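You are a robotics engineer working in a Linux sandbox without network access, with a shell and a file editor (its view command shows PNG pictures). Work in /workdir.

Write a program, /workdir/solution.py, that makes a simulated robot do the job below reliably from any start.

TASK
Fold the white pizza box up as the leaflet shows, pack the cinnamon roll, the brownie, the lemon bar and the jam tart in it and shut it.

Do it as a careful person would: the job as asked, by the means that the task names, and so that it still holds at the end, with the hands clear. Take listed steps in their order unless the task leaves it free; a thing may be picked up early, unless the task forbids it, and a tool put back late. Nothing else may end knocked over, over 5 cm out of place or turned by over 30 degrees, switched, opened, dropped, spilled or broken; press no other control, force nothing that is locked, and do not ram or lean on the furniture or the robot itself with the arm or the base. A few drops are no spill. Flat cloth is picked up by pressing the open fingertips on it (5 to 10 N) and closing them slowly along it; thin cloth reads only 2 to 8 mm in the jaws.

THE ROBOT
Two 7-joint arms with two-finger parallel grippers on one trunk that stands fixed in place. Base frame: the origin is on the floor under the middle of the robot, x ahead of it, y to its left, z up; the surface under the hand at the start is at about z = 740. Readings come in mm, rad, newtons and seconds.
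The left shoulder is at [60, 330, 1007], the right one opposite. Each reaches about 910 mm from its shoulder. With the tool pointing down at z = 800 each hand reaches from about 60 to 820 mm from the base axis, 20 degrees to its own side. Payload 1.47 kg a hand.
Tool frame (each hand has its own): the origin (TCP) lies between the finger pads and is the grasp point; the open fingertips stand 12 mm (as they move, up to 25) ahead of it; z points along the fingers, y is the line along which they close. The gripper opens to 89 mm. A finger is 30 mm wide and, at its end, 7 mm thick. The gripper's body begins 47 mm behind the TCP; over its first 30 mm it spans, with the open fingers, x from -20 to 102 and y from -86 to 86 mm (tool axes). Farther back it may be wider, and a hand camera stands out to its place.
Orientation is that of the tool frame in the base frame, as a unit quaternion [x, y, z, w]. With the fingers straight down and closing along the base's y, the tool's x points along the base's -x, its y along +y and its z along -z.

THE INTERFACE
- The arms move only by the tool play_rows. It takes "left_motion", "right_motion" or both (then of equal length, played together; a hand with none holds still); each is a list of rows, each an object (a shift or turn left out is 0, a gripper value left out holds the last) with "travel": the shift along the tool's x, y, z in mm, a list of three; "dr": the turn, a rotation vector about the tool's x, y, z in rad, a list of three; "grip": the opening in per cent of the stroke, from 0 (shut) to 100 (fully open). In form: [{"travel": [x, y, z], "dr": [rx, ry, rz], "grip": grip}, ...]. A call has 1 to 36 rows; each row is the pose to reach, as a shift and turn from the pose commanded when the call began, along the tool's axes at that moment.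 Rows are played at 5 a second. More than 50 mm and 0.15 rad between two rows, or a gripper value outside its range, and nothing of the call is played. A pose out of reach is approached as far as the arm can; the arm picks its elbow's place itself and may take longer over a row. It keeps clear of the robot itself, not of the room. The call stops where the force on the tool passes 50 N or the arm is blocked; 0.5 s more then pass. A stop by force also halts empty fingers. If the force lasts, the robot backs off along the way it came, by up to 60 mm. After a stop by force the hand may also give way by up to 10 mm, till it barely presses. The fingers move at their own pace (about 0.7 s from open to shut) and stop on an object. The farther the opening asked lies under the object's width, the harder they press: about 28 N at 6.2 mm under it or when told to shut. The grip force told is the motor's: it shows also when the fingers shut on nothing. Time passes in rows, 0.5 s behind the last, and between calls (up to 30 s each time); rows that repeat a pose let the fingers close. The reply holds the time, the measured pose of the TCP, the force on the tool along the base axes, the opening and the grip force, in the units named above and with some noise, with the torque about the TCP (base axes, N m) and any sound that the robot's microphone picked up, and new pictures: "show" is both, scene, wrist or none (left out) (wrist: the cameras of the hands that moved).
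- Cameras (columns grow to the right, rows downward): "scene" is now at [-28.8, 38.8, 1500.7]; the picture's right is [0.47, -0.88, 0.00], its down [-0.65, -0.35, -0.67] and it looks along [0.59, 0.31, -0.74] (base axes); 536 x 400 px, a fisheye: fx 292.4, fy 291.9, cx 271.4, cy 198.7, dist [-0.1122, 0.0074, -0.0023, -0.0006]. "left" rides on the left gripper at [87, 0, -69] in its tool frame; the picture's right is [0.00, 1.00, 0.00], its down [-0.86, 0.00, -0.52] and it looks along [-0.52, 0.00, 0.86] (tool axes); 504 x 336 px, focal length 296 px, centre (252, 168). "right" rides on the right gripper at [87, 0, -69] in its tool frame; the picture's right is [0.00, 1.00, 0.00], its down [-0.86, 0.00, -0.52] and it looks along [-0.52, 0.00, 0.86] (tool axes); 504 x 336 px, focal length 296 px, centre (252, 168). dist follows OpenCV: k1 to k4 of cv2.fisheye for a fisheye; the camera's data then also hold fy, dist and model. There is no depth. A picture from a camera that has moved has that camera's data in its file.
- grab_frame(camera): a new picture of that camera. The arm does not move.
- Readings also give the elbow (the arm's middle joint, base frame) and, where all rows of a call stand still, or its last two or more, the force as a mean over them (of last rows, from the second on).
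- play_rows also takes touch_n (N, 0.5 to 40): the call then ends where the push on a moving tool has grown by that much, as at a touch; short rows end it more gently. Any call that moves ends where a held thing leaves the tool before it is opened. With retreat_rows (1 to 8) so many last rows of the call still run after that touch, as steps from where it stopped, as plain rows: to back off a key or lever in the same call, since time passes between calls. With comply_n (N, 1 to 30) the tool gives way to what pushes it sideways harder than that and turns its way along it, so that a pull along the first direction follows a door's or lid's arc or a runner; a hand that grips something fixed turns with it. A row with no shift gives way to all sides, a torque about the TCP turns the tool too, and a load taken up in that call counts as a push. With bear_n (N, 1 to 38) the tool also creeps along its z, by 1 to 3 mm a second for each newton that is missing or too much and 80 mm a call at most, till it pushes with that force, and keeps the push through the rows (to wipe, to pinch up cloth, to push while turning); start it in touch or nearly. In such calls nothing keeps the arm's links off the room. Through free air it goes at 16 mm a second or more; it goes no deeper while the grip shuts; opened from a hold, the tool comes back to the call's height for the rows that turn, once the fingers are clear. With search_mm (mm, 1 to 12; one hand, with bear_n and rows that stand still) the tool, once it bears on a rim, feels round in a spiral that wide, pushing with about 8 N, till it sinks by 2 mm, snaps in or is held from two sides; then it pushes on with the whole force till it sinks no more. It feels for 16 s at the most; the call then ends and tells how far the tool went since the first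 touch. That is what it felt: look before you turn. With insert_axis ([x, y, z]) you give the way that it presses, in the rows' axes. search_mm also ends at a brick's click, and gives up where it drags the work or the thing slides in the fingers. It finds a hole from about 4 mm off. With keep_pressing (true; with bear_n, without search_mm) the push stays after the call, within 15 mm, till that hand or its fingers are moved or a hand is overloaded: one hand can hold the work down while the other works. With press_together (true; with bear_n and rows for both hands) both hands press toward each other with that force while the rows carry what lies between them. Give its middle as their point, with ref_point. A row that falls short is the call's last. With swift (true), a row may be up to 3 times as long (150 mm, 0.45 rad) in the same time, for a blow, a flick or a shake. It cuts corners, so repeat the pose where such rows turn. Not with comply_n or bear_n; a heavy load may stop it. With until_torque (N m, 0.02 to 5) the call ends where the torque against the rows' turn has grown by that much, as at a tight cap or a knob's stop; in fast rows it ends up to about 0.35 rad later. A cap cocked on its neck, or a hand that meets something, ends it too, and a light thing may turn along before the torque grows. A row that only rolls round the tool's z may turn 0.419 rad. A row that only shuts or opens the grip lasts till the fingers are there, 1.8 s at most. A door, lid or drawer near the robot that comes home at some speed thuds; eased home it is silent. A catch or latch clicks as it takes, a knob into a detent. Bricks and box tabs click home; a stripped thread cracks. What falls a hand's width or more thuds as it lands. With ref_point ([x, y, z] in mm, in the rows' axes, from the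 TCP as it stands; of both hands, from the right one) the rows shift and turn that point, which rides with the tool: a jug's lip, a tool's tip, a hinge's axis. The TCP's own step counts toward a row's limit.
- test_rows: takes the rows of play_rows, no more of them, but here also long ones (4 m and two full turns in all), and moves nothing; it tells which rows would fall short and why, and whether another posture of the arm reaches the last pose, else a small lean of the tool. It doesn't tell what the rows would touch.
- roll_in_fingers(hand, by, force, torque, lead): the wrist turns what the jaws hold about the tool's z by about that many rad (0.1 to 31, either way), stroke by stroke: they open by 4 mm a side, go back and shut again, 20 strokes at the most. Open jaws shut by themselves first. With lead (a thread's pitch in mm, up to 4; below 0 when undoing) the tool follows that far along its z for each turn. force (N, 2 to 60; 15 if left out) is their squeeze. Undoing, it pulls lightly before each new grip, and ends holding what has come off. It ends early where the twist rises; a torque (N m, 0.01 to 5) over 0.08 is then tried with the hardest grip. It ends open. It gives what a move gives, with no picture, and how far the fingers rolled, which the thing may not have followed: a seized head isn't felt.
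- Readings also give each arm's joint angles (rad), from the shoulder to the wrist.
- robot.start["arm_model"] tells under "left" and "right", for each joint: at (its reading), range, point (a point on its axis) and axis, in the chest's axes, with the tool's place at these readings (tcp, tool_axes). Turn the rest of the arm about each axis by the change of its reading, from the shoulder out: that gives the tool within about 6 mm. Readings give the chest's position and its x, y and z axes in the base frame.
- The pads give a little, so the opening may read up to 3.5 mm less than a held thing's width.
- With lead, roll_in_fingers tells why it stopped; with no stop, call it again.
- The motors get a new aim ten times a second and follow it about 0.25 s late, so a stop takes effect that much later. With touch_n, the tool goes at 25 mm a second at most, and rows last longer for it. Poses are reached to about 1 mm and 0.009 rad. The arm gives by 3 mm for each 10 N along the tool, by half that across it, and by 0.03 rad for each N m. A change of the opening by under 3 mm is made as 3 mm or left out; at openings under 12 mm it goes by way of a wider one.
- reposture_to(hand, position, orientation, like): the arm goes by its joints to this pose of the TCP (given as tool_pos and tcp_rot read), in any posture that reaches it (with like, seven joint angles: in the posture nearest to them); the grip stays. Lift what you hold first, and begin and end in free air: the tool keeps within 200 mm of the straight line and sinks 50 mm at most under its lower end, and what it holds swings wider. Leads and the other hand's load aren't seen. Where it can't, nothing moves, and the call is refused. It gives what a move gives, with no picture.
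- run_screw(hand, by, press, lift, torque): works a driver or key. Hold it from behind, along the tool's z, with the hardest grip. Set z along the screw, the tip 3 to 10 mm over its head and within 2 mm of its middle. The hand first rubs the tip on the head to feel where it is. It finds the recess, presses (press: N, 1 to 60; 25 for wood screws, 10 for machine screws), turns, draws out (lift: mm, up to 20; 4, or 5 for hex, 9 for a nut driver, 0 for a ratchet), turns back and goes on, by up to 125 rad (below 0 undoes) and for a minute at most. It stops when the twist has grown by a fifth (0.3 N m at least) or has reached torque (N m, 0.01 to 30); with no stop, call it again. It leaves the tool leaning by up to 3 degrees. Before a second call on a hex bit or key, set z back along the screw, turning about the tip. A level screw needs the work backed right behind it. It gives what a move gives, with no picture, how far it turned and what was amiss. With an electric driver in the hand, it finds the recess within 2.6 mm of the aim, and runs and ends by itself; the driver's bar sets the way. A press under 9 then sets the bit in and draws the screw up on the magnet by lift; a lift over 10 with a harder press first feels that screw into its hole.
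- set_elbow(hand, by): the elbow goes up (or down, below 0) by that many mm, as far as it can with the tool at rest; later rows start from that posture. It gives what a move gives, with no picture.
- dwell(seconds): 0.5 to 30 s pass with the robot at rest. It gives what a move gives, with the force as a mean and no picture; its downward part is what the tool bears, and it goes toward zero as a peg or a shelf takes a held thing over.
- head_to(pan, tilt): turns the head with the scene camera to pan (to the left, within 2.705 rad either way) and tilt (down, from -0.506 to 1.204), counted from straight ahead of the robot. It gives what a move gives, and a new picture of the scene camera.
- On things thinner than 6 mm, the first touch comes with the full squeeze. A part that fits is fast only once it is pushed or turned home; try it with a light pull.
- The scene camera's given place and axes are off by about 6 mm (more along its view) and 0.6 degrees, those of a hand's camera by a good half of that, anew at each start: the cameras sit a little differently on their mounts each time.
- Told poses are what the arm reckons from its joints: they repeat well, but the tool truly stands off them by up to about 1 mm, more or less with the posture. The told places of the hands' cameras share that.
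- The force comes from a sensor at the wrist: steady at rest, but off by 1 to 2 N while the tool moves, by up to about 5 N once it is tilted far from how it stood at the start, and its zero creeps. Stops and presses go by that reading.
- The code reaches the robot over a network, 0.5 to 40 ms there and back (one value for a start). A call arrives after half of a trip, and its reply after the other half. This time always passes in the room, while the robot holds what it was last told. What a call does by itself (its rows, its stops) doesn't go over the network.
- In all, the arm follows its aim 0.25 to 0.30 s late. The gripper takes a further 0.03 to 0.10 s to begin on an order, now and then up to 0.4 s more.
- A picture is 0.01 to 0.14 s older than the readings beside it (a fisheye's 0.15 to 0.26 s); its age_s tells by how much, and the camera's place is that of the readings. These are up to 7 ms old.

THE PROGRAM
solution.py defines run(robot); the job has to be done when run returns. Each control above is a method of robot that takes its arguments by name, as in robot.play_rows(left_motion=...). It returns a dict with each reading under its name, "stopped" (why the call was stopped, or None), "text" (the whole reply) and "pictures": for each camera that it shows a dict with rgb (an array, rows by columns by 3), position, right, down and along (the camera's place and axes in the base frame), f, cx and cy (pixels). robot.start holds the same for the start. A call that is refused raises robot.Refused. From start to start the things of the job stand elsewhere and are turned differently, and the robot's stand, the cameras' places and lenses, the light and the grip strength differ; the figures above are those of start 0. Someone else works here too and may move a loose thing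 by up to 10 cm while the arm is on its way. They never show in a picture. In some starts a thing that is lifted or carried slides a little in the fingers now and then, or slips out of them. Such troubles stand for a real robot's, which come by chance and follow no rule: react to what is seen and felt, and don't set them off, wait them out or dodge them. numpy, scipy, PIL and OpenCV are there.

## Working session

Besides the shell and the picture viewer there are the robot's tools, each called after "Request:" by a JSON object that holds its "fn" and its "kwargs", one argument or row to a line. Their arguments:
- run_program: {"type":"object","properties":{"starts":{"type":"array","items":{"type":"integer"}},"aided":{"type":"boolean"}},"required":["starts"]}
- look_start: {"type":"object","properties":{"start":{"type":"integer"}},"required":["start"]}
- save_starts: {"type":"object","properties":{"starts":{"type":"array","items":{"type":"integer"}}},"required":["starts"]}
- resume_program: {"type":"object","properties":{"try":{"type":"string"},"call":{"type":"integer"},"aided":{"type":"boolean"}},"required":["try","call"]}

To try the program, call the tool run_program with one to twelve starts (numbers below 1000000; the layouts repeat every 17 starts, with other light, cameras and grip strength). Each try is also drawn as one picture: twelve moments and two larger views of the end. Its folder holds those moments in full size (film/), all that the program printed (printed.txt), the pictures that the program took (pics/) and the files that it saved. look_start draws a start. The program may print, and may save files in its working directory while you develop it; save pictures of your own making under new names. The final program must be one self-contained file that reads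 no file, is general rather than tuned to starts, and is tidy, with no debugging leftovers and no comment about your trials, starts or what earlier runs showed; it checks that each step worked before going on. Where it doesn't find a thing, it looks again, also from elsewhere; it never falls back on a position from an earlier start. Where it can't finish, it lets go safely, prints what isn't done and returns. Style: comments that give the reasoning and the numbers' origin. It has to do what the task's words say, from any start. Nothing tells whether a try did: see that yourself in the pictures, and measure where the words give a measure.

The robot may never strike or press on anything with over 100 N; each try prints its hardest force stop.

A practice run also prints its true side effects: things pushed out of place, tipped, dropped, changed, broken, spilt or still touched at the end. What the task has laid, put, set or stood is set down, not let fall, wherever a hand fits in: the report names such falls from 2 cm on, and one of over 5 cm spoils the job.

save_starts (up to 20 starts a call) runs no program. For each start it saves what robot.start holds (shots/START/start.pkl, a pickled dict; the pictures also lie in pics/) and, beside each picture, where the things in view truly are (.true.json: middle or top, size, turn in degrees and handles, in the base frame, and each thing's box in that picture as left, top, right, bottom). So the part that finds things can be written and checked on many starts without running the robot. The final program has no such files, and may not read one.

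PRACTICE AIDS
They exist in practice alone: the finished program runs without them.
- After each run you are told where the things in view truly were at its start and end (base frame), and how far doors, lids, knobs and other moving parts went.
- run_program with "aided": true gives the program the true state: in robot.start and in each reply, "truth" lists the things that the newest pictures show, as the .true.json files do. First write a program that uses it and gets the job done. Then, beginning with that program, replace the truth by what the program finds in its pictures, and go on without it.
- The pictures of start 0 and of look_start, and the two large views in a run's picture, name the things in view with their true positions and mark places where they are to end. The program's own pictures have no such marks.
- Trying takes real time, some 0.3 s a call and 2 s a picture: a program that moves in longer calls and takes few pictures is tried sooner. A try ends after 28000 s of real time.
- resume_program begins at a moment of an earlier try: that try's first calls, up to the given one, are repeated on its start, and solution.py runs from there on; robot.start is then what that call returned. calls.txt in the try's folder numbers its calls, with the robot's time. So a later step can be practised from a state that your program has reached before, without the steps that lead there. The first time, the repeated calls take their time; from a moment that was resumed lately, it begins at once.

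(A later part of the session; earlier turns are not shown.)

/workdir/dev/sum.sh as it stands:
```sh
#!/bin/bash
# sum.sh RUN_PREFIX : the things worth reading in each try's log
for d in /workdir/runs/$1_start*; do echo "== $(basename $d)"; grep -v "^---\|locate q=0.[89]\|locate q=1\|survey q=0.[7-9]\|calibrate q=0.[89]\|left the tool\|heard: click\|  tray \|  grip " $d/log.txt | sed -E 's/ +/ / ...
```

```bash
cd /workdir; dev/sum.sh 059
```

```text
== 059_start1
[50 t=96] calibrate q=1.00 [404.9 215.3] 2.3 err [0.8 -0.5] 0.2 
[108 t=210] hold q=0.38 [406.3 217.5] 2.6 err [0.1 -1.1] 0.3 ns=87/86 nfe=-14/-13 nbe=-13 fs=86/84 ffe=-7/-8 fbe=-8/-8
Stopped: Folding the front ears did not work out. Not done: fold the box, pack the pastries, shut the box.
[185 t=345] end bw=-0 lbe=82 llw=0 ls=78 l=0 lf=0 rbe=82 rlw=0 ([405.0, 216.0, 742.0], 2.0, 0)
== 059_start2
 !! 234 act:857 left hand out of reach, approached as far as the arm can: row 2 (row 2: joint 4 at its end (1 is at the shoulder); short by 11.0 m
[245 t=480] locate q=0.79 [387.3 182.2] -2.0 err [0.6 0.1] 0.2 fw=90 wt=90/89 iw=90 ns=90/89 nfe=90 nbe=82/84 nw=12/11 fs=90/92 ffe=90 fbe=80/80
[270 t=533] locate q=0.79 [388. 181.2] -2.8 err [0.4 -0.4] 0.3 fw=90 wt=90/89 iw=90 ns=90/89 nfe=90 nbe=81/84 nw=89/89 fs=90/92 ffe=90 fbe=80/78
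[295 t=581] locate q=0.77 [390.3 182.4] -2.3 err [0.2 -0.3] 0.2 fw=90 wt=90/89 iw=90 ns=90/89 nfe=90 nbe=81/84 nw=89/89 fs=90/92 ffe=90 fbe=80/78 fw=90/91
[320 t=632] locate q=0.77 [391.5 184.6] -2.3 err [0.2 -0.8] 0.1 fw=90 wt=90/89 iw=90 f=72/71 ns=90/89 nfe=90 nbe=81/84 nw=89/89 fs=90/92 ffe=90 fbe=80/78 fw=90/91
The box is folded, packed and shut.
[438 t=882] end bw=87 lbe=89 llw=89 l=93 rbe=89 ([392.0, 183.0, 741.0], -2.0, 0)
== 059_start3
[7 t=14] survey q=1.00 [420. 74.2] 12.3 err [1.6 -0.8] 0.1 
[251 t=491] locate q=0.79 [433.3 181.2] -0.8 err [-0.3 -1.1] 0.2 fw=90 wt=90/89 iw=90 ns=90/89 nfe=90 nbe=82/84 nw=13/12 fs=90/92 ffe=90 fbe=74/81
[276 t=540] locate q=0.78 [433.6 180.8] -1.4 err [-0.4 -1.1] -0.1 fw=90 wt=90/89 iw=90 ns=90/89 nfe=90 nbe=81/84 nw=90/92 fs=90/92 ffe=90 fbe=74/78
[301 t=591] locate q=0.77 [434.5 181.1] -1.2 err [-0.8 -1.2] -0.1 fw=90 wt=90/89 iw=90 ns=90/89 nfe=90 nbe=81/84 nw=91/92 fs=90/92 ffe=90 fbe=73/78 fw=90/90
[446 t=890] locate q=0.74 [432.6 172.2] -0.6 err [-0.9 -2.9] 0.2 fw=90 wt=90/86 iw=90 bw=83/87 l=96/93 f=60/86 ns=90/90 nfe=90 nbe=92/89 nw=89/91 fs=90/89 ffe=90 fbe=92/89 fw=93/90
The box is folded, packed and shut.
[475 t=962] end bw=87 lbe=89 rbe=89 ([433.0, 170.0, 741.0], -1.0, 0)
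== 059_start4
[7 t=14] survey q=1.00 [409.4 191.5] 170.9 err [-2. 3.7] -0.0 
[45 t=115] survey q=1.00 [423.2 161.8] 13.4 err [0.2 2.6] 0.0 
[62 t=147] survey q=1.00 [437.5 180.4] 2.2 err [0.5 2.8] -0.0 
Folding the near wing: the finger misses the card's edge
[266 t=531] locate q=0.79 [438.5 184.8] -0.3 err [-0.2 0.7] -0.2 fw=90 wt=90/90 iw=90 ns=90/89 nfe=90 nbe=79/82 nw=-0/0 fs=90/92 ffe=90 fbe=79/80
 273 hold:772 t=543 gap 154 r tip [16. 163.8 6.6] F [-0.7 -0.3 2.] w 0.0 STOP stopped in row 6 (right hand): the force on the tool passed 
Folding the near wing: stopped in row 6 (right hand): the force on the tool passed its limit at 50 N (the readings are from after the stop); the commanded pose is now the measured one
[279 t=552] locate q=0.77 [439.8 184.] -0.6 err [-0.5 0.7] -0.2 fw=90 wt=90/90 iw=90 ns=90/89 nfe=90 nbe=79/82 nw=0/0 fs=90/92 ffe=90 fbe=79/79
Folding the near wing: the card's edge slips off the finger
[309 t=604] locate q=0.79 [438.9 184.2] -2.9 err [0.2 0.4] -0.0 fw=90 wt=90/90 iw=90 ns=90/89 nfe=90 nbe=79/82 nw=0/0 fs=90/92 ffe=90 fbe=80/78
Stopped: Folding the near wing did not work out. Not done: fold the box, pack the pastries, shut the box.
[310 t=606] end bw=-0 lbe=82 llw=0 l=0 lf=0 rbe=78 rlw=0 ([439.0, 184.0, 742.0], -3.0, 0)
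== 059_start5
[261 t=518] locate q=0.77 [438.1 143.9] -1.6 err [0.5 -0.7] 0.1 fw=90 wt=90/88 iw=90 ns=90/89 nfe=90 nbe=79/84 nw=14/15 fs=90/92 ffe=90 fbe=78/80
Folding the near wing: the finger does not get under the card
[283 t=556] locate q=0.76 [438.9 143.1] -2.1 err [0.5 -1.] 0.1 fw=90 wt=90/88 iw=90 ns=90/89 nfe=90 nbe=79/84 nw=17/22 fs=90/92 ffe=90 fbe=78/78
[303 t=597] locate q=0.73 [439. 143.4] -2.6 err [0.4 -1.4] 0.2 fw=90 wt=90/88 iw=90 ns=90/89 nfe=90 nbe=79/84 nw=91/92 fs=90/92 ffe=90 fbe=78/79
[328 t=646] locate q=0.68 [440.3 143.9] -2.1 err [0.4 -1.2] -0.1 fw=90 wt=90/88 iw=90 ns=90/89 nfe=90 nbe=79/84 nw=91/92 fs=90/92 ffe=90 fbe=79/79 fw=91/91
[353 t=697] locate q=0.66 [441.4 146.3] -2.5 err [0.1 -1.1] -0.1 fw=90 wt=90/88 iw=90 f=73/72 ns=90/89 nfe=90 nbe=80/84 nw=90/92 fs=90/92 ffe=90 fbe=78/79 fw=98/91
[374 t=744] locate q=0.77 [441.1 144.8] -2.6 err [0.5 -2.9] -0.4 fw=90 wt=90/88 iw=90/91 bw=34/40 l=9/2 f=73/72 ns=90/90 nfe=90 nbe=80/86 nw=90/92 fs=90 ffe=90 fbe=78/85 fw=98/90
The box is folded, packed and shut.
[473 t=938] end bw=88 lbe=89 ([441.0, 145.0, 741.0], -2.0, 0)
== 059_start6
[25 t=52] survey q=1.00 [492.9 176.9] 0.3 err [0.5 -1.7] -0.1 
Folding the near wing: the card's edge slips off the finger
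[250 t=487] locate q=0.76 [480.7 139.7] -1.8 err [-0. 0.9] 0.3 fw=90 wt=90/89 iw=90 ns=90/89 nfe=90 nbe=77/82 nw=0/0 fs=90/92 ffe=90 fbe=79/78
Folding the near wing: the card's edge slips off the finger
[280 t=539] locate q=0.72 [482.5 139.7] -3.2 err [-0.2 1.] 0.1 fw=90 wt=90/89 iw=90 ns=90/89 nfe=90 nbe=77/82 nw=2/1 fs=90/92 ffe=90 fbe=79/78
Folding the near wing: the card's edge slips off the finger
Stopped: Folding the near wing did not work out. Not done: fold the box, pack the pastries, shut the box.
[311 t=593] end bw=-0 lbe=82 llw=2 l=0 lf=0 rlw=0 ([481.0, 139.0, 742.0], -6.0, 0)
== 059_start8
[7 t=13] survey q=1.00 [420.4 163.2] -29.6 err [-4.8 -0.4] -0.3 
[70 t=140] calibrate q=1.00 [424.4 197.] 0.3 err [0.4 -0.7] 0.3 
[128 t=259] hold q=0.39 [426.5 199.] 0.8 err [0.7 -1.4] 0.3 ns=87/86 nfe=-13/-12 nbe=-13 fs=86/84 ffe=-8/-8 fbe=-7/-8
Stopped: Folding the front ears did not work out. Not done: fold the box, pack the pastries, shut the box.
[205 t=407] end bw=0 lbe=83 llw=0 ls=79 l=-0 lf=0 rbe=83 rlw=0 ([426.0, 197.0, 742.0], 0.0, 0)
== 059_start9
[24 t=44] survey q=1.00 [432.6 197.3] -0.1 err [1. -3.1] 0.2 
Folding the near wing: the card's edge slips off the finger
Folding the near wing: the finger misses the card's edge
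Folding the near wing: the card's edge slips off the finger
[308 t=568] locate q=0.79 [433.4 143.8] -7.0 err [0.5 -0.2] -0.1 fw=90 wt=90/86 iw=90 ns=90/89 nfe=90 nbe=83/84 nw=2/0 fs=90/92 ffe=90 fbe=81/77
Stopped: Folding the near wing did not work out. Not done: fold the box, pack the pastries, shut the box.
[309 t=571] end bw=-0 lbe=84 llw=0 l=0 lf=0 rlw=0 ([433.0, 144.0, 742.0], -7.0, 0)
```

```bash
cd /workdir && ls && wc -l parts/*.py && cat parts/10_geom.py parts/20_motion.py
```

```text
__pycache__
dev
parts
pics
runs
shots
solution.py
start0
   77 parts/10_geom.py
  165 parts/20_motion.py
  215 parts/30_see.py
   64 parts/35_room.py
   54 parts/37_pastry.py
  215 parts/40_bench.py
  268 parts/50_fold.py
  120 parts/60_pack.py
   79 parts/70_shut.py
   18 parts/90_run.py
 1275 total
import re

import cv2
import numpy as np
from scipy import ndimage
from scipy.optimize import least_squares
from scipy.spatial.transform import Rotation

LEFT, RIGHT = "left", "right"
UP = np.array([0.0, 0.0, 1.0])
DOWN = np.diag([-1.0, 1.0, -1.0])  # tool axes with the fingers down and the camera toward the robot
STROKE = 88.9                      # the gripper's full opening
TABLE = 740.0                      # height of the table top
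CARD = 2.6                         # thickness of the card
TIN = TABLE + 4                    # height of the baking tin's floor
CAMERA = np.array([87.0, 0, -69])  # a hand's camera in its tool frame
CUBE = [(x, y, z) for x in (-1, 1) for y in (-1, 1) for z in (-1, 1)]


class Trouble(Exception):
    """A step did not work out."""


def vec(*a):
    return np.array(a, float)


def sind(a):
    return np.sin(np.radians(a))


def cosd(a):
    return np.cos(np.radians(a))


def wrap(a):
    return (a + 180.0) % 360.0 - 180.0


def turn(axis, degrees):
    """Rotation matrix about an axis."""
    x, y, z = np.asarray(axis, float) / np.linalg.norm(axis)
    k = np.array([[0, -z, y], [z, 0, -x], [-y, x, 0]])
    return np.eye(3) + sind(degrees) * k + (1 - cosd(degrees)) * k @ k


def finger_reach(width):
    """How far the fingertips stand ahead of the TCP: they ride on 54.8 mm parallel links."""
    return np.sqrt(54.8 ** 2 - (width / 2 - 9) ** 2) - 29.7


class Frame:
    """A frame that lies on the table: origin and turn about the vertical."""

    def __init__(self, x, y, z, yaw):
        self.origin, self.yaw, self.axes = vec(x, y, z), float(yaw), turn(UP, yaw)

    def world(self, p):
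        return np.asarray(p, float) @ self.axes.T + self.origin

    def local(self, p):
        return (np.asarray(p, float) - self.origin) @ self.axes

    def sub(self, x, y, yaw):
        return Frame(*self.world((x, y, 0)), self.yaw + yaw)

    def pose(self, tip, spin, width=0.0, lean=(0, 0), side=0.0):
        """Hand pose (TCP, axes, opening) with the fingertips' middle at `tip`.

        The hand is spun by `spin` degrees from DOWN and leans toward +x, +y by `lean` degrees.
        With `side`, the point placed at `tip` lies that far along the closing line instead."""
        tilt = np.hypot(*lean)
        axes = self.axes @ (turn((-lean[1], lean[0], 0), tilt) if tilt else np.eye(3)) @ turn(UP, spin) @ DOWN
        return self.world(tip) - axes @ vec(0, side, finger_reach(width)), axes, width


ROOM = Frame(0, 0, TABLE, 0)


# ---------------------------------------------------------------- the arms

class Arm:
    """One arm's kinematics, from the model that the robot gives at the start."""

    def __init__(self, start, hand):
        model = start["arm_model"][hand]
        chest, at = np.array(start["chest axes"]).T, np.array(start["chest position"])
        self.mirror = 1 if hand == RIGHT else -1
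        self.zero, self.limits = np.array(model["at"]), np.array(model["range"])
        self.points = np.array(model["point"]) @ chest.T + at
        self.joint_axes = np.array(model["axis"]) @ chest.T
        self.tcp = chest @ model["tcp"] + at
        self.tool = Rotation.from_matrix(chest @ np.array(model["tool_axes"]).T).as_matrix()

    def forward(self, q):
        rot, shift, points, axes = np.eye(3), np.zeros(3), [], []
        for point, axis, angle in zip(self.points, self.joint_axes, np.degrees(q - self.zero)):
            points.append(rot @ point + shift)
            axes.append(rot @ axis)
            step = turn(axis, angle)
            shift, rot = shift + rot @ (point - step @ point), rot @ step
        return rot @ self.tcp + shift, rot @ self.tool, np.array(points), np.array(axes)

    def balls(self, q, width):
        """The arm and its hand as a string of balls (x, y, z, radius), sized from pictures of it."""
        tcp, tool, p, axes = self.forward(np.array(q))
        elbow = p[4] + axes[4] * ((p[3] - p[4]) @ axes[4])
        hand = lambda *a: tcp + tool @ a
        links = [(p[0], p[1], 80), (p[1], p[2], 80), (p[2], p[3], 65), (p[3] - axes[3] * 55, p[3] + axes[3] * 55, 60),
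                 (p[3], elbow, 60), (elbow, p[4], 55), (p[5] - axes[5] * 35, p[5] + axes[5] * 35, 48),
                 (p[6] - tool[:, 2] * 105, p[6], 45), (hand(35, 0, -120), hand(87, 0, -82), 22)]
        ahead = finger_reach(width)
        for s in (-1, 1):
            knuckle = hand(0, s * (width / 2 + 10), ahead - 45)
            links += [(hand(0, s * 22, -135), hand(0, s * 22, -75), 35), (hand(0, s * (width / 2 + 4), ahead - 8), knuckle, 17),
                      (knuckle, hand(0, s * (0.4 * width + 40), ahead - 70), 17)]
        return np.array([(*at, r) for a, b, r in links for at in np.linspace(a, b, int(np.linalg.norm(b - a) / r * 2) + 2)])

    def posture(self, pose, swivel=-0.3):
        """Joint angles for a pose with the elbow up and a little out, or None if out of reach."""
        place, axes = pose[:2]
        bearing = self.mirror * np.arctan2(*(place - self.points[0])[1::-1])
        spin = np.arctan2(-axes[0, 1], axes[1, 1]) * self.mirror
        for twist in (swivel, swivel + 0.5, swivel - 0.5):
            q = vec(bearing - twist, 0.4, twist, 1.7, 0, 1.2, bearing - spin - np.pi)
            for _ in range(60):
                at, rot, points, joint_axes = self.forward(q)
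                error = np.r_[(place - at) / 300, Rotation.from_matrix(axes @ rot.T).as_rotvec()]
                if np.abs(error).max() < 1e-3:
                    break
                jac = np.vstack([np.cross(joint_axes, at - points).T / 300, joint_axes.T]) * (1, 1, .2, 1, 1, 1, 1)
                step = jac.T @ np.linalg.solve(jac @ jac.T + 1e-3 * np.eye(6), error) * (1, 1, .2, 1, 1, 1, 1)
                q += step * min(1.0, 0.3 / np.abs(step).max())
            q[6] = np.radians(wrap(np.degrees(q[6])))
            if np.abs(error).max() < 2e-3 and min((q - self.limits[:, 0]).min(), (self.limits[:, 1] - q).min()) > 0.12:
                return q
        return None


class Hands:
    """Moves the hands along absolute poses, and keeps the newest readings."""

    def __init__(self, robot):
        self.robot, self.reading = robot, dict(robot.start)
        self.arm = {h: Arm(robot.start, h) for h in (LEFT, RIGHT)}
        self.asked = {h: robot.start[h + "_grip_width"] for h in (LEFT, RIGHT)}
        self.carrying, self.clicks = False, 0
        self.aim = {}  # the pose last commanded, where known: under load the hand stands some mm off it

    def call(self, name, **args):
        try:
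            reply = getattr(self.robot, name)(**args)
        except self.robot.Refused as refusal:
            raise Trouble(str(refusal))
        self.reading.update(reply)
        self.clicks += sum(line.count("click") for line in reply["text"].splitlines() if "heard" in line)
        return reply

    def balls(self):
        return np.vstack([arm.balls(self.reading[h + "_joint angles"], self.opening(h)) for h, arm in self.arm.items()])

    def pose(self, hand, shift=(0, 0, 0), width=None):
        axes = Rotation.from_quat(self.reading[hand + "_tcp_rot"]).as_matrix()
        return vec(*self.reading[hand + "_tool_pos"]) + shift, axes, self.asked[hand] if width is None else width

    def opening(self, hand):
        return self.reading[hand + "_grip_width"]

    def tip(self, hand, side=0.0):
        place, axes, _ = self.pose(hand)
        return place + axes @ vec(0, side, finger_reach(self.opening(hand)))

    def force(self, hand):
        return vec(*self.reading[hand + "_force"])

    def squeeze(self, hand):
        return self.reading[hand + "_finger_force"]

    def move_both(self, paths, speed=200.0, push=None, **options):
        """Play each hand's list of poses together. `push` is (newtons, direction) to bear with."""
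        starts = {h: self.aim[h] if h in self.aim and np.linalg.norm(self.force(h)) > 1.5 else self.pose(h) for h in paths}
        self.aim = {}
        dense = {h: [] for h in paths}
        last = dict(starts)
        for targets in zip(*paths.values()):
            legs = {h: (last[h], t, Rotation.from_matrix(last[h][1].T @ t[1]).as_rotvec()) for h, t in zip(paths, targets)}
            # five rows a second, each within the 50 mm and 0.15 rad that a row may take
            count = int(np.ceil(max(max(np.linalg.norm(b[0] - a[0]) / min(speed / 5, 45), np.linalg.norm(r) / 0.13, 1)
                                    for a, b, r in legs.values())))
            for h, (a, b, r) in legs.items():
                for t in np.arange(1, count + 1) / count:
                    dense[h].append((a[0] + (b[0] - a[0]) * t, a[1] @ Rotation.from_rotvec(r * t).as_matrix(),
                                     a[2] + (b[2] - a[2]) * t))
                last[h] = b
        first, total = 0, len(dense[next(iter(paths))])
        while first < total:
            args = dict(options)
            for h, (place, axes, _) in starts.items():
                chunk = dense[h][first:first + 36]
                args[h + "_motion"] = [{"travel": (axes.T @ (p - place)).tolist(),
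                                        "dr": Rotation.from_matrix(axes.T @ r).as_rotvec().tolist(),
                                        "grip": float(np.clip(100 * w / STROKE, 0, 100))} for p, r, w in chunk]
                if push:
                    args.update(bear_n=push[0], insert_axis=(axes.T @ push[1] / np.linalg.norm(push[1])).tolist())
                starts[h], self.asked[h] = chunk[-1], chunk[-1][2]
            stopped = self.call("play_rows", **args)["stopped"]
            if not stopped:
                first += 36
            elif "touch_n" in options and "as was asked" in stopped:
                return True
            elif "left the tool" in stopped and not (self.carrying and self.squeeze(RIGHT) < 1.2):
                # card or cake that gives way between the fingers reads like a lost load: go on from that row
                row = re.search(r"row (\d+)", stopped)
                first = min(first + max(int(row.group(1)) - 1, 1) if row else total, total - 1)
                starts = {h: self.pose(h) for h in paths}
            else:
                raise Trouble(stopped)
        self.aim = {} if push else starts
        return False

    def move(self, hand, poses, speed=200.0, **options):
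        """One hand along a list of poses; tells whether a touch ended the move."""
        return self.move_both({hand: poses}, speed, **options)

    def bear(self, hand, newtons, direction, seconds, keep=False):
        options = {"keep_pressing": True} if keep else {}
        self.move(hand, [self.pose(hand)] * int(seconds * 5), push=(newtons, direction), **options)

    def wait(self, seconds):
        self.call("dwell", seconds=seconds)

    def grip(self, hand, width, rows=4):
        self.move(hand, [(*self.aim.get(hand, self.pose(hand))[:2], width)] * rows)

    def swing(self, hand, pose, swivel=-0.3):
        """Go by the joints into a fresh posture: long runs of rows let the elbow wander."""
        joints = self.arm[hand].posture(pose, swivel)
        if joints is None:
            raise Trouble("the %s hand does not reach %s" % (hand, pose[0].round()))
        self.aim = {}
        self.call("reposture_to", hand=hand, position=pose[0].tolist(),
                  orientation=Rotation.from_matrix(pose[1]).as_quat().tolist(), like=joints.tolist())
```

```bash
cd /workdir && cat parts/30_see.py parts/35_room.py
```

```text
# ---------------------------------------------------------------- pictures

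class View:
    """A picture, with the place it was taken from and the parts of it that the robot itself hides."""

    def __init__(self, picture, balls, mount=np.zeros(6)):
        self.lens = picture
        self.remount(mount)
        rgb = cv2.GaussianBlur(picture["rgb"].astype(np.float32), (0, 0), 0.8) + 4
        # the brightest things in view are card, leaflet or arm, all white: they give the colour cast
        bright = rgb[..., 2] >= np.percentile(rgb[..., 2], 97)
        self.rgb = rgb / np.median(rgb[bright], axis=0)
        # about 0 on the brown table, 0.4 on lit card and 0.2 on card in shade
        self.pale = self.rgb[..., 2] - 0.6 * self.rgb[..., 0]
        self.clear = np.ones(self.pale.shape, np.uint8)
        ahead = (balls[:, :3] - self.eye) @ self.axes[:, 2]
        for ball, depth in zip(balls, ahead):
            if depth > ball[3] + 5:
                ring = ball[:3] + ball[3] * np.vstack([self.axes.T, -self.axes.T, np.array(CUBE) @ self.axes.T / 3 ** .5])
                cv2.fillConvexPoly(self.clear, cv2.convexHull(self.project(ring).astype(np.int32)), 0)
        self.clear = cv2.erode(self.clear, np.ones((5, 5), np.uint8))

    def remount(self, mount):
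        """Correct the told place by a shift (mm) and a turn (degrees) in the camera's own axes."""
        axes = np.array([self.lens[k] for k in ("right", "down", "along")], float).T
        self.eye = self.lens["position"] + axes @ mount[:3]
        self.axes = axes @ Rotation.from_rotvec(np.radians(mount[3:])).as_matrix()

    def project(self, points):
        x, y, z = np.moveaxis((points - self.eye) @ self.axes, -1, 0)
        lens = self.lens
        if "dist" in lens:
            r = np.hypot(x, y) + 1e-9
            a = np.arctan2(r, z)
            scale = a * np.polyval([*lens["dist"][::-1], 1], a * a) / r
        else:
            scale = 1 / np.maximum(z, 5)
        return np.stack([lens["cx"] - 0.5 + lens["f"] * x * scale,
                         lens["cy"] - 0.5 + lens.get("fy", lens["f"]) * y * scale], -1)


def sample(image, pixels):
    """The image's values at these pixels; 0 beyond its border."""
    flat = np.asarray(pixels, np.float32).reshape(-1, pixels.shape[-2], 2)
    return cv2.remap(image, flat, None, cv2.INTER_LINEAR).reshape(pixels.shape[:-1] + image.shape[2:])


def grid(x0, x1, y0, y1, z, step):
    """Points of a level plane; rows run along x, columns along y."""
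    x, y = np.meshgrid(np.arange(x0, x1, step), np.arange(y0, y1, step), indexing="ij")
    return np.stack([x, y, np.full(x.shape, z)], -1).astype(float)


# ---------------------------------------------------------------- the box

def mirrored(half):
    return half + [(-u, v) for u, v in half[::-1]]


def blank():
    """The blank as measured in pictures: for each panel its parent, a point and the axis of its crease,
    and its outline. u runs across the blank and v from the front wall to the lid, both from the floor's middle."""
    across = lambda parent, v, half: (parent, (0, v), (np.sign(v), 0), mirrored(half))
    panels = {
        "floor": (None, (0, 0), (1, 0), mirrored([(81.4, -86.6), (81.4, 86.6)])),
        "front wall": across("floor", -86.6, [(82.5, -86.6), (82.5, -133.6)]),
        "wall top": across("front wall", -133.6, [(80, -133.6), (80, -140.5)]),
        "inner wall": across("wall top", -140.5, [(79.2, -140.5), (76.3, -184.7), (63, -184.7), (60, -187.8), (29, -187.8), (26, -184.7)]),
        "back wall": across("floor", 86.6, [(82, 86.6), (82, 133.3)]),
        "lid": across("back wall", 133.3, [(77.8, 133.3), (77.8, 298)]),
        "flap": across("lid", 297, [(72.2, 297), (61, 336.2)])}
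    for s, side in ((-1, "near "), (1, "far ")):
        flip = lambda points: [(s * u, v) for u, v in points]
        panels[side + "side"] = ("floor", (s * 81.4, 0), (0, -s), flip([(81.4, -83.3), (129, -83.3), (129, 83.3), (81.4, 83.3)]))
        panels[side + "front ear"] = (side + "side", (0, -83.3), (-1, 0),
                                      flip([(84, -83.3), (127, -83.3), (127, -122.6), (117.2, -142.7), (84, -142.7)]))
        panels[side + "back ear"] = (side + "side", (0, 83.3), (1, 0),
                                     flip([(84, 83.3), (127, 83.3), (127, 118.2), (116.8, 138), (84, 138)]))
        panels[side + "wing"] = ("lid", (s * 76.5, 0), (0, -s),
                                 flip([(76.5, 139.5), (85, 141), (95.2, 148), (104, 159), (116.2, 182.6), (116.2, 275.7), (76.5, 291)]))
    return panels


class Box:
    """Where the box lies and how far each crease is folded, in degrees."""

    PANELS = blank()

    def __init__(self):
        self.frame = None
        self.angle = dict.fromkeys(self.PANELS, 0.0)
        self.locked = set()  # creases that can no longer move
        rim, along, owner = [], [], []
        for k, (_, _, _, outline) in enumerate(self.PANELS.values()):
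            corners = np.array([(u, v, CARD / 2) for u, v in outline])
            for a, b in zip(corners, np.roll(corners, -1, 0)):
                length = np.linalg.norm(b - a)
                for t in np.linspace(0, 1, int(length / 5) + 1, endpoint=False):
                    rim.append(a + (b - a) * t)
                    along.append((b - a) / length * (t > 0))  # corners have no direction
                    owner.append(k)
        self.rim, self.along, self.owner = np.array(rim), np.array(along), np.array(owner)

    def edges(self, frame, angle, eye):
        """The panels' rims in the room, on the face that is turned to the eye, and their directions."""
        placed = {None: (frame.axes, frame.origin)}
        for name, (parent, point, axis, _) in self.PANELS.items():
            rot, shift = placed[parent]
            step, point = turn((*axis, 0), angle[name]), vec(*point, CARD / 2)
            placed[name] = rot @ step, rot @ (point - step @ point) + shift
        rots, shifts = (np.array([placed[name][k] for name in self.PANELS])[self.owner] for k in (0, 1))
        points, normals = np.einsum("nij,nj->ni", rots, self.rim) + shifts, rots[:, :, 2]
        facing = np.sign(((eye - points) * normals).sum(1, keepdims=True))
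        return points + normals * facing * CARD / 2, np.einsum("nij,nj->ni", rots, self.along)

    def fill(self, pixels, shape):
        mask = np.zeros(shape, np.uint8)
        for k in range(len(self.PANELS)):
            cv2.fillPoly(mask, [np.round(pixels[self.owner == k] * 8).astype(np.int32)], 1, shift=3)
        return mask

    def silhouette(self, view, angle):
        pixels = view.project(self.edges(self.frame, angle, view.eye)[0])
        return cv2.morphologyEx(self.fill(pixels, view.pale.shape), cv2.MORPH_CLOSE, np.ones((7, 7), np.uint8))

    def search(self, view):
        """Find the box anywhere on the table, by its silhouette at every turn."""
        step = 6.0
        plane = grid(-100, 1100, -700, 1000, TABLE, step)
        pixels = view.project(plane)
        seen = sample(np.clip(view.pale / 0.14 - 1, -1, 1) * view.clear, pixels)
        near = self.frame.origin if self.frame else vec(430, 190, TABLE)
        best = -np.inf
        for yaw in range(-180, 180, 5):
            points = self.edges(Frame(*near, yaw), self.angle, view.eye)[0]
            shadow = view.eye + (points - view.eye) * (view.eye[2] - TABLE) / (view.eye[2] - points[:, 2:])
            mask = self.fill(((shadow - near) / step + 65)[:, 1::-1], (131, 131))
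            # pale inside, and a band of bare table all round
            template = (2.0 * mask - cv2.dilate(mask, np.ones((9, 9), np.uint8))).astype(np.float32)
            template[cv2.erode(mask, np.ones((9, 9), np.uint8)) > 0] = 0.3
            score = cv2.matchTemplate(seen, template, cv2.TM_CCORR)
            if score.max() > best:
                i, j = np.unravel_index(score.argmax(), score.shape)
                best, self.frame = score.max(), Frame(*plane[i + 65, j + 65], yaw)

    def measure(self, view, reach):
        """Look for the step from card to table within `reach` pixels of each rim point on the silhouette.
        Gives the points' numbers, the outward normals, the pixels found, and which of them are sound."""
        points, along = self.edges(self.frame, self.angle, view.eye)
        pixels = view.project(points)
        normals = (view.project(points + along) - pixels)[:, ::-1] * (1, -1)
        normals /= np.linalg.norm(normals, axis=1, keepdims=True) + 1e-9
        across = lambda image, t: sample(image, pixels[:, None] + normals[:, None] * np.reshape(t, (-1, 1)))
        inside = across(self.silhouette(view, self.angle), [-3, 3]).astype(int)
        normals *= (inside[:, 0] - inside[:, 1])[:, None]
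        used = np.flatnonzero(normals.any(1) & across(view.clear, [-4, 0, 4]).all(1))
        steps = np.arange(-reach - 3, reach + 4)
        pale = across(view.pale, steps)[used]
        drop = pale[:, :-2] - pale[:, 2:]
        valid = (pale[:, :-6] > 0.11) & (pale[:, 6:] < 0.6 * pale[:, :-6]) & (across(view.clear, steps[6:])[used] > 0)
        strength = drop[:, 2:-2] * valid * (1 - 0.3 * np.abs(steps[3:-3]) / reach)
        k, n = strength.argmax(1), np.arange(len(used))
        a, b, c = drop[n, k + 1], drop[n, k + 2], drop[n, k + 3]
        offset = k - reach + np.clip(0.5 * (a - c) / np.minimum(a - 2 * b + c, -1e-6), -1, 1)
        return used, normals[used], pixels[used] + normals[used] * offset[:, None], strength[n, k] > 0.04

    def fit(self, views, mounts=None, reaches=(20, 8, 3, 3), doubt=30):
        """Fit place, turn and folded creases to the outline in these pictures, and with `mounts`
        (a correction for each picture, shared within a camera) the cameras too. Gives the share of the outline found."""
        start, folded = self.frame, [name for name, a in self.angle.items() if a and name not in self.locked]
        cameras = list({id(m): m for m in mounts or []}.values())
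        x0 = np.concatenate([[*start.origin[:2], start.yaw], [self.angle[name] for name in folded], *cameras])
        # what is believed beforehand holds what the pictures leave open; the mounts' spread is the stated one
        spread = np.array([doubt, doubt, doubt / 3] + [5] * len(folded) + [3, 3, 6, 0.35, 0.35, 0.35] * len(cameras))

        def apply(x):
            self.frame = Frame(x[0], x[1], TABLE, x[2])
            self.angle.update(zip(folded, x[3:]))
            for mount, values in zip(cameras, x[3 + len(folded):].reshape(-1, 6)):
                mount[:] = values
            for view, mount in zip(views, mounts or []):
                view.remount(mount)

        def misses(x):
            apply(x)
            return np.concatenate([((view.project(self.edges(self.frame, self.angle, view.eye)[0][used]) - found) * normals).sum(1)[sound]
                                   for view, (used, normals, found, sound) in zip(views, seen)])

        x = x0
        for reach in reaches:
            seen = [self.measure(view, reach) for view in views]
            scale = max(reach / 4, 0.7)
            robust = lambda r: r * (1 + (r / scale) ** 2) ** -0.35
            x = least_squares(lambda x: np.r_[robust(misses(x)), (x - x0) / spread], x, x_scale=spread, max_nfev=12).x
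            apply(x)
        return (np.abs(misses(x)) < 1.5).sum() / max(sum(len(used) for used, *_ in seen), 30)

    def gauge(self, view, name):
        """How far a crease is folded: the angle whose silhouette agrees best with the picture."""
        evidence = np.clip(view.pale / 0.11 - 1, -1, 1) * view.clear
        trials = np.arange(-20, 121, 3.0)
        scores = [(evidence * self.silhouette(view, {**self.angle, name: a})).sum() for a in trials]
        # among angles that look alike, the expected one stands
        self.angle[name] = trials[np.argmax(scores - np.abs(trials - self.angle[name]))]

    def footprint(self):
        return self.edges(Frame(0, 0, 0, 0), self.angle, UP)[0][::3, :2]

    def flat_spots(self):
        """The middles of the panels that lie on the table with room above them, and the floor's front half."""
        flat = lambda name: name is None or not self.angle[name] and flat(self.PANELS[name][0])
        return np.array([(*(np.min(outline, 0) + np.max(outline, 0)) / 2, 0) for name, (*_, outline) in self.PANELS.items()
                         if flat(name) and name not in ("front wall", "wall top", "back wall")] + [(-25, -42, 0)])


# ---------------------------------------------------------------- room on the table

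class Table:
    """Where the table is bare, from a picture of the scene camera, and ways to slide the box over it."""

    STEP = 5.0

    def __init__(self, view, box):
        self.plane = grid(0, 1000, -700, 1000, TABLE, self.STEP)
        pixels = view.project(self.plane)
        rgb, seen = sample(view.rgb, pixels) + 1e-3, sample(view.clear, pixels) > 0
        card = ndimage.binary_dilation(sample(box.silhouette(view, box.angle), pixels), iterations=3)
        redness = np.log(rgb[..., 0] / rgb[..., 1])
        around = ndimage.binary_dilation(card, iterations=8) & ~card & seen
        bare = redness > 0.55 * np.percentile(redness[around], 60)
        # the front edge is the first row that is mostly table, less the 12 mm that the board's front face adds
        x, y = self.plane[..., 0], self.plane[..., 1]
        counted = seen & ~card & (y > -250) & (y < 450)
        rows = (bare & counted).sum(1) > 0.7 * counted.sum(1)
        self.edge = x[ndimage.binary_opening(rows, np.ones(8)).argmax(), 0] + 12
        taken = ndimage.binary_opening(~bare & ~card & seen & (x > self.edge), np.ones((3, 3)))
        taken = ndimage.binary_fill_holes(ndimage.binary_closing(taken, np.ones((5, 5))))
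        self.free = ndimage.distance_transform_edt(~taken) * self.STEP
        # what hides over twice the tin's area (1100 cells) is taken to stand tall, as the leaflet does
        labels, _ = ndimage.label(taken)
        tall = taken & (np.bincount(labels.ravel()) > 2400)[labels]
        self.headroom = ndimage.distance_transform_edt(~tall) * self.STEP

    def room(self, points, high=False):
        """Distance from these points to the nearest thing on the table; with `high`, to the nearest tall one."""
        cells = (np.asarray(points)[..., :2] - self.plane[0, 0, :2]) / self.STEP
        return ndimage.map_coordinates(self.headroom if high else self.free, np.moveaxis(cells, -1, 0), order=1, mode="nearest")

    def best_place(self, wish, low, high):
        """The place nearest to `wish` with the box square to the robot, the points `low` (u, v) clear of
        everything and over the table, and the points `high` clear of tall things."""
        places = grid(wish[0] - 60, wish[0] + 120, wish[1] - 60, wish[1] + 300, TABLE, self.STEP).reshape(-1, 3)
        lack = lambda room: np.maximum(25 - room.min(1), 0)
        cost = np.linalg.norm((places[:, :2] - wish) * (1.5, 1), axis=1)
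        cost += 20 * lack(self.room(places[:, None, :2] + low)) + 20 * lack(self.room(places[:, None, :2] + high, True))
        cost += 20 * np.maximum(self.edge + 25 - places[:, 0] - low[:, 0].min(), 0)
        return Frame(*places[cost.argmin()], 0)

    def way(self, start, goal, outline):
        """Places (x, y, turn) for the point by which the box is slid: the shortest way of
        shift, turn and shift that keeps `outline`, given about that point, off the other things."""
        def trouble(way):
            steps = np.concatenate([np.linspace(a, b, 14) for a, b in zip(way, way[1:])])
            c, s = cosd(steps[:, 2:]), sind(steps[:, 2:])
            x, y = steps[:, :1] + c * outline[:, 0] - s * outline[:, 1], steps[:, 1:2] + s * outline[:, 0] + c * outline[:, 1]
            squeeze = np.maximum(20 - self.room(np.stack([x, y], -1)).min(1), 0)
            # the hand must press over the table, and the less of the card hangs over the edge the better
            return (40 * squeeze.max() + 10 * squeeze.mean() + 40 * max(self.edge + 70 - steps[:, 0].min(), 0)
                    + 0.5 * max(self.edge - x.min(), 0) + 0.2 * np.abs(np.diff(way, axis=0)).sum())

        ways = []
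        swing = wrap(goal[2] - start[2])
        for end in [start[2] + swing] + [start[2] + swing - 360 * np.sign(swing)] * int(abs(swing) > 120):
            ways.append(np.array([start, (*goal[:2], end)]))
            for x, y, _ in grid(self.edge + 75, 620, 50, 560, 0, 25).reshape(-1, 3):
                ways.append(np.array([start, (x, y, start[2]), (x, y, end), (*goal[:2], end)]))
        return min(ways, key=trouble)
```

```bash
cd /workdir && cat parts/40_bench.py
```

```text
# ---------------------------------------------------------------- looking, holding and shifting

class Bench:
    """What all steps share: finding the box, keeping it in reach, holding it down, and trying again."""

    PARK = {LEFT: (330, 560, 270), RIGHT: (330, -400, 270)}  # here the arms leave the table in view

    def __init__(self, robot):
        self.hands, self.box, self.table = Hands(robot), Box(), None
        self.mount = {camera: np.zeros(6) for camera in ("scene", LEFT, RIGHT)}
        self.braced = {}
        self.place = None  # where the box is to lie for the work in hand

    def view(self, camera):
        self.hands.wait(0.5)  # a picture is older than its readings, so it is taken at rest
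        picture = self.hands.call("grab_frame", camera=camera)["pictures"][camera]
        return View(picture, self.hands.balls(), self.mount[camera])

    def look(self, hand, at, height, spin=180, tilts=(20, 10, 0, -10)):
        """A picture from above a point of the table. Tilted by 31 degrees, a hand's camera would look straight down."""
        H = self.hands
        for tilt in tilts:
            axes = turn(UP, spin) @ DOWN @ turn((0, 1, 0), tilt)
            pose = vec(*at[:2], TABLE + height) - axes @ CAMERA, axes, STROKE
            if H.arm[hand].posture(pose) is not None:
                break
        H.swing(hand, pose)
        H.grip(hand, STROKE, 1)
        return self.view(hand)

    def park(self, hand):
        pose = ROOM.pose(self.PARK[hand], 180, STROKE)
        if np.linalg.norm(self.hands.pose(hand)[0] - pose[0]) > 10:
            self.hands.swing(hand, pose)

    def let_go(self, hand):
        """Let go of whatever the hand holds or presses, and rise straight clear of it."""
        H = self.hands
        if hand in self.braced:
            back = -self.braced.pop(hand)
            H.move(hand, [H.pose(hand, back * 0.5 + 5 * UP), H.pose(hand, back + 12 * UP)])
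        elif H.opening(hand) > H.asked[hand] + 1.5:
            H.grip(hand, min(H.opening(hand) + 12, STROKE))
        rise = TABLE + 110 - H.tip(hand)[2]
        if rise > 5:
            H.move(hand, [H.pose(hand, rise * UP)], 150)

    def withdraw(self):
        """Both hands come clear, the holder last; the right arm makes room for the left one's camera."""
        for hand in sorted((RIGHT, LEFT), key=lambda h: h in self.braced):
            self.let_go(hand)
        self.park(RIGHT)

    def survey(self):
        """Find the box anew, and the bare table round it, with the scene camera."""
        H, box = self.hands, self.box
        for hand in (RIGHT, LEFT):
            self.park(hand)
        for pan, tilt in ((0.25, 1.0), (0.55, 0.9), (-0.1, 0.9)):
            H.call("head_to", pan=pan, tilt=tilt)
            scene = self.view("scene")
            box.search(scene)
            box.fit([scene], reaches=(6, 3, 3))
            close = self.look(LEFT, box.frame.world((0, 60, 0)) + (30, 0, 0), 330)
            box.fit([close])
            if box.fit([scene, close], [self.mount["scene"], self.mount[LEFT].copy()], (8, 4, 3, 3)) > 0.6:
                self.table = Table(scene, box)
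                return
            self.park(LEFT)
        raise Trouble("the box is not to be seen")

    def locate(self, v=40, gauge=()):
        """Measure the box's place, and the named creases, from above the point v of its middle line."""
        box = self.box
        for last in (False, True):
            expected = dict(box.angle)
            view = self.look(LEFT, box.frame.world((0, v, 0)) + (30, 0, 0), 390 if box.angle["back wall"] else 330)
            share = box.fit([view])
            if gauge:
                box.angle.update(expected)
                for name in gauge:
                    box.gauge(view, name)
                share = box.fit([view], reaches=(8, 3, 3))
            if share > 0.6:
                return
            box.angle.update(expected)
            if not last:
                self.survey()
        raise Trouble("the box does not look as it should")

    def calibrate(self):
        """The hands' cameras sit some mm off their told places. Pictures of the flat blank with the
        hands spun three ways tell those errors from the blank's own place."""
        box = self.box
        for _ in range(3):
            views, mounts = [], []
            for hand, stands in ((LEFT, ((20, 220, 260, 180), (20, -70, 260, 180), (0, 20, 220, 90), (0, 100, 220, 270))),
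                                 (RIGHT, ((20, 60, 260, 180), (20, -130, 260, 180), (0, -30, 220, 270), (0, -90, 220, 90)))):
                for u, v, height, spin in stands:
                    views.append(self.look(hand, box.frame.world((u, v, 0)), height, spin))
                    mounts.append(self.mount[hand])
                self.park(hand)
            if box.fit(views, mounts) > 0.8:
                return
            for hand in (LEFT, RIGHT):
                self.mount[hand][:] = 0
            self.survey()
        raise Trouble("the cameras do not agree on the blank")

    def slide(self):
        """Both hands press on flat panels and take the box toward its place, as far as one such hold serves.
        A single hand would do for a shift, but its fingertips slip in a turn."""
        H, box = self.hands, self.box
        middle = vec(0, 60, 0)  # the blank's centre of weight
        ends = [vec(*frame.world(middle)[:2], frame.yaw) for frame in (box.frame, self.place)]
        way = self.table.way(*ends, box.footprint() - middle[:2])
        # slowly: an arm that sets off fast dips into the table
        steps = [way[0]] + [p for a, b in zip(way, way[1:])
                            for p in np.linspace(a, b, int((np.abs(b - a) / (4, 4, 1.2)).max()) + 2)[1:]]
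        frames = [Frame(x, y, TABLE, yaw).sub(*-middle[:2], 0) for x, y, yaw in steps]
        tracks = np.array([frame.world(box.flat_spots()) for frame in frames]).swapaxes(0, 1)

        def merit(pair):
            # both hands over the table, in reach with the fingers down, and on their own sides of each other
            left, right = pair
            good = (left[:, 1] - right[:, 1] > 150) & (np.linalg.norm(left - right, axis=1) > 195)
            for hand, track in zip((LEFT, RIGHT), pair):
                reach = np.linalg.norm((track - H.arm[hand].points[0])[:, :2], axis=1)
                good &= (track[:, 0] > self.table.edge + 20) & (reach < 690) & (reach > 230) & (self.table.room(track, True) > 70)
            return np.cumprod(good).sum(), np.linalg.norm(left[0] - right[0])

        pair = max(((left, right) for left in tracks for right in tracks), key=merit)
        count = merit(pair)[0]
        if count < 3:
            raise Trouble("there is no hold for both hands")
        paths = {}
        for hand, track in zip((LEFT, RIGHT), pair):
            at = lambda point, z: ROOM.pose((*point[:2], z), 180)
            H.swing(hand, at(track[0], 130))
            H.move(hand, [at(track[0], 100), at(track[0], 60)])
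            self.touch_down(hand, at(track[0], -3))
            # the arms trail their aim by some 8 mm under this drag
            last = track[count - 1] - track[count - 2]
            beyond = [track[count - 1] + more * last / (np.linalg.norm(last) + 0.5) for more in (4, 8)]
            paths[hand] = [at(p, CARD) for p in [*track[1:count], *beyond]]
        H.move_both({hand: [H.pose(hand)] * 8 for hand in paths}, push=(14, -UP))
        H.aim = {hand: ROOM.pose((*track[0, :2], CARD), 180) for hand, track in zip((LEFT, RIGHT), pair)}
        H.move_both(paths, push=(14, -UP))
        box.frame = frames[count - 1]
        H.move_both({hand: [H.pose(hand, 110 * UP)] for hand in paths})

    def lies_right(self, shift, degrees):
        """Whether the box lies this near to its place, and all on the table."""
        box = self.box
        front = box.frame.world(np.pad(box.footprint(), ((0, 0), (0, 1))))[:, 0].min()
        return (np.abs(box.frame.origin - self.place.origin).max() < shift and abs(wrap(box.frame.yaw)) < degrees
                and front > self.table.edge + 8)

    def bring(self):
        """Bring the box to its place, unless it lies there within what the hands can spare."""
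        if self.place is None or self.lies_right(22, 8):
            return
        for count in range(8):
            try:
                self.slide()
            except Trouble as trouble:
                print("Sliding the box:", trouble)
            self.withdraw()
            if self.mount[LEFT].any():
                self.locate()
            else:
                self.survey()
            if self.lies_right(min(10 + 3 * count, 22), min(4 + count, 8)):
                return
        raise Trouble("the box does not slide to its place")

    def touch_down(self, hand, pose):
        touched = self.hands.move(hand, [pose], touch_n=4)
        if not touched or self.hands.tip(hand)[2] > TABLE + 15:
            raise Trouble("the %s hand does not find the card under it" % hand)

    def hold(self, holder, spot, lean, brace, other_pose, spin=180):
        """One hand pins the box to the table while the other comes to `other_pose` and checks where the box lies."""
        H, box = self.hands, self.box
        above = lambda z: box.frame.pose((*spot, z), spin, 0, lean)
        for hand in (LEFT, RIGHT):
            pose = above(110) if hand == holder else other_pose
            H.swing(hand, pose, -0.7 if hand == holder == RIGHT else -0.3)  # that elbow out, clear of the left arm
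            H.grip(hand, pose[2], 1)
        H.move(holder, [above(60)])
        self.touch_down(holder, above(-3))
        # A pressing arm gives outward and the folding hand pushes the card, so the holder is drawn the other way.
        inward = (H.arm[holder].points[0] - H.tip(holder)) * (1, 1, 0)
        shift = self.braced[holder] = 5.5 * (inward / np.linalg.norm(inward) + box.frame.axes @ vec(*brace, 0))
        H.move(holder, [H.pose(holder, shift * min(k / 5, 1)) for k in range(9)], push=(25, -UP), keep_pressing=True)
        before = box.frame
        share = box.fit([self.view(LEFT if holder == RIGHT else RIGHT)], reaches=(10, 4, 3), doubt=3)
        # from so near, much of the outline is hidden or in shade
        if share < 0.2 or np.linalg.norm(box.frame.origin - before.origin) > 10:
            raise Trouble("the box has moved")

    def insist(self, what, act, done, tries=3):
        """Act and check, till the check holds."""
        for _ in range(tries):
            self.bring()
            try:
                act()
            except Trouble as trouble:
                print("%s: %s" % (what, trouble))
            self.withdraw()
            if done():
                return
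        raise Trouble("%s did not work out" % what)
```

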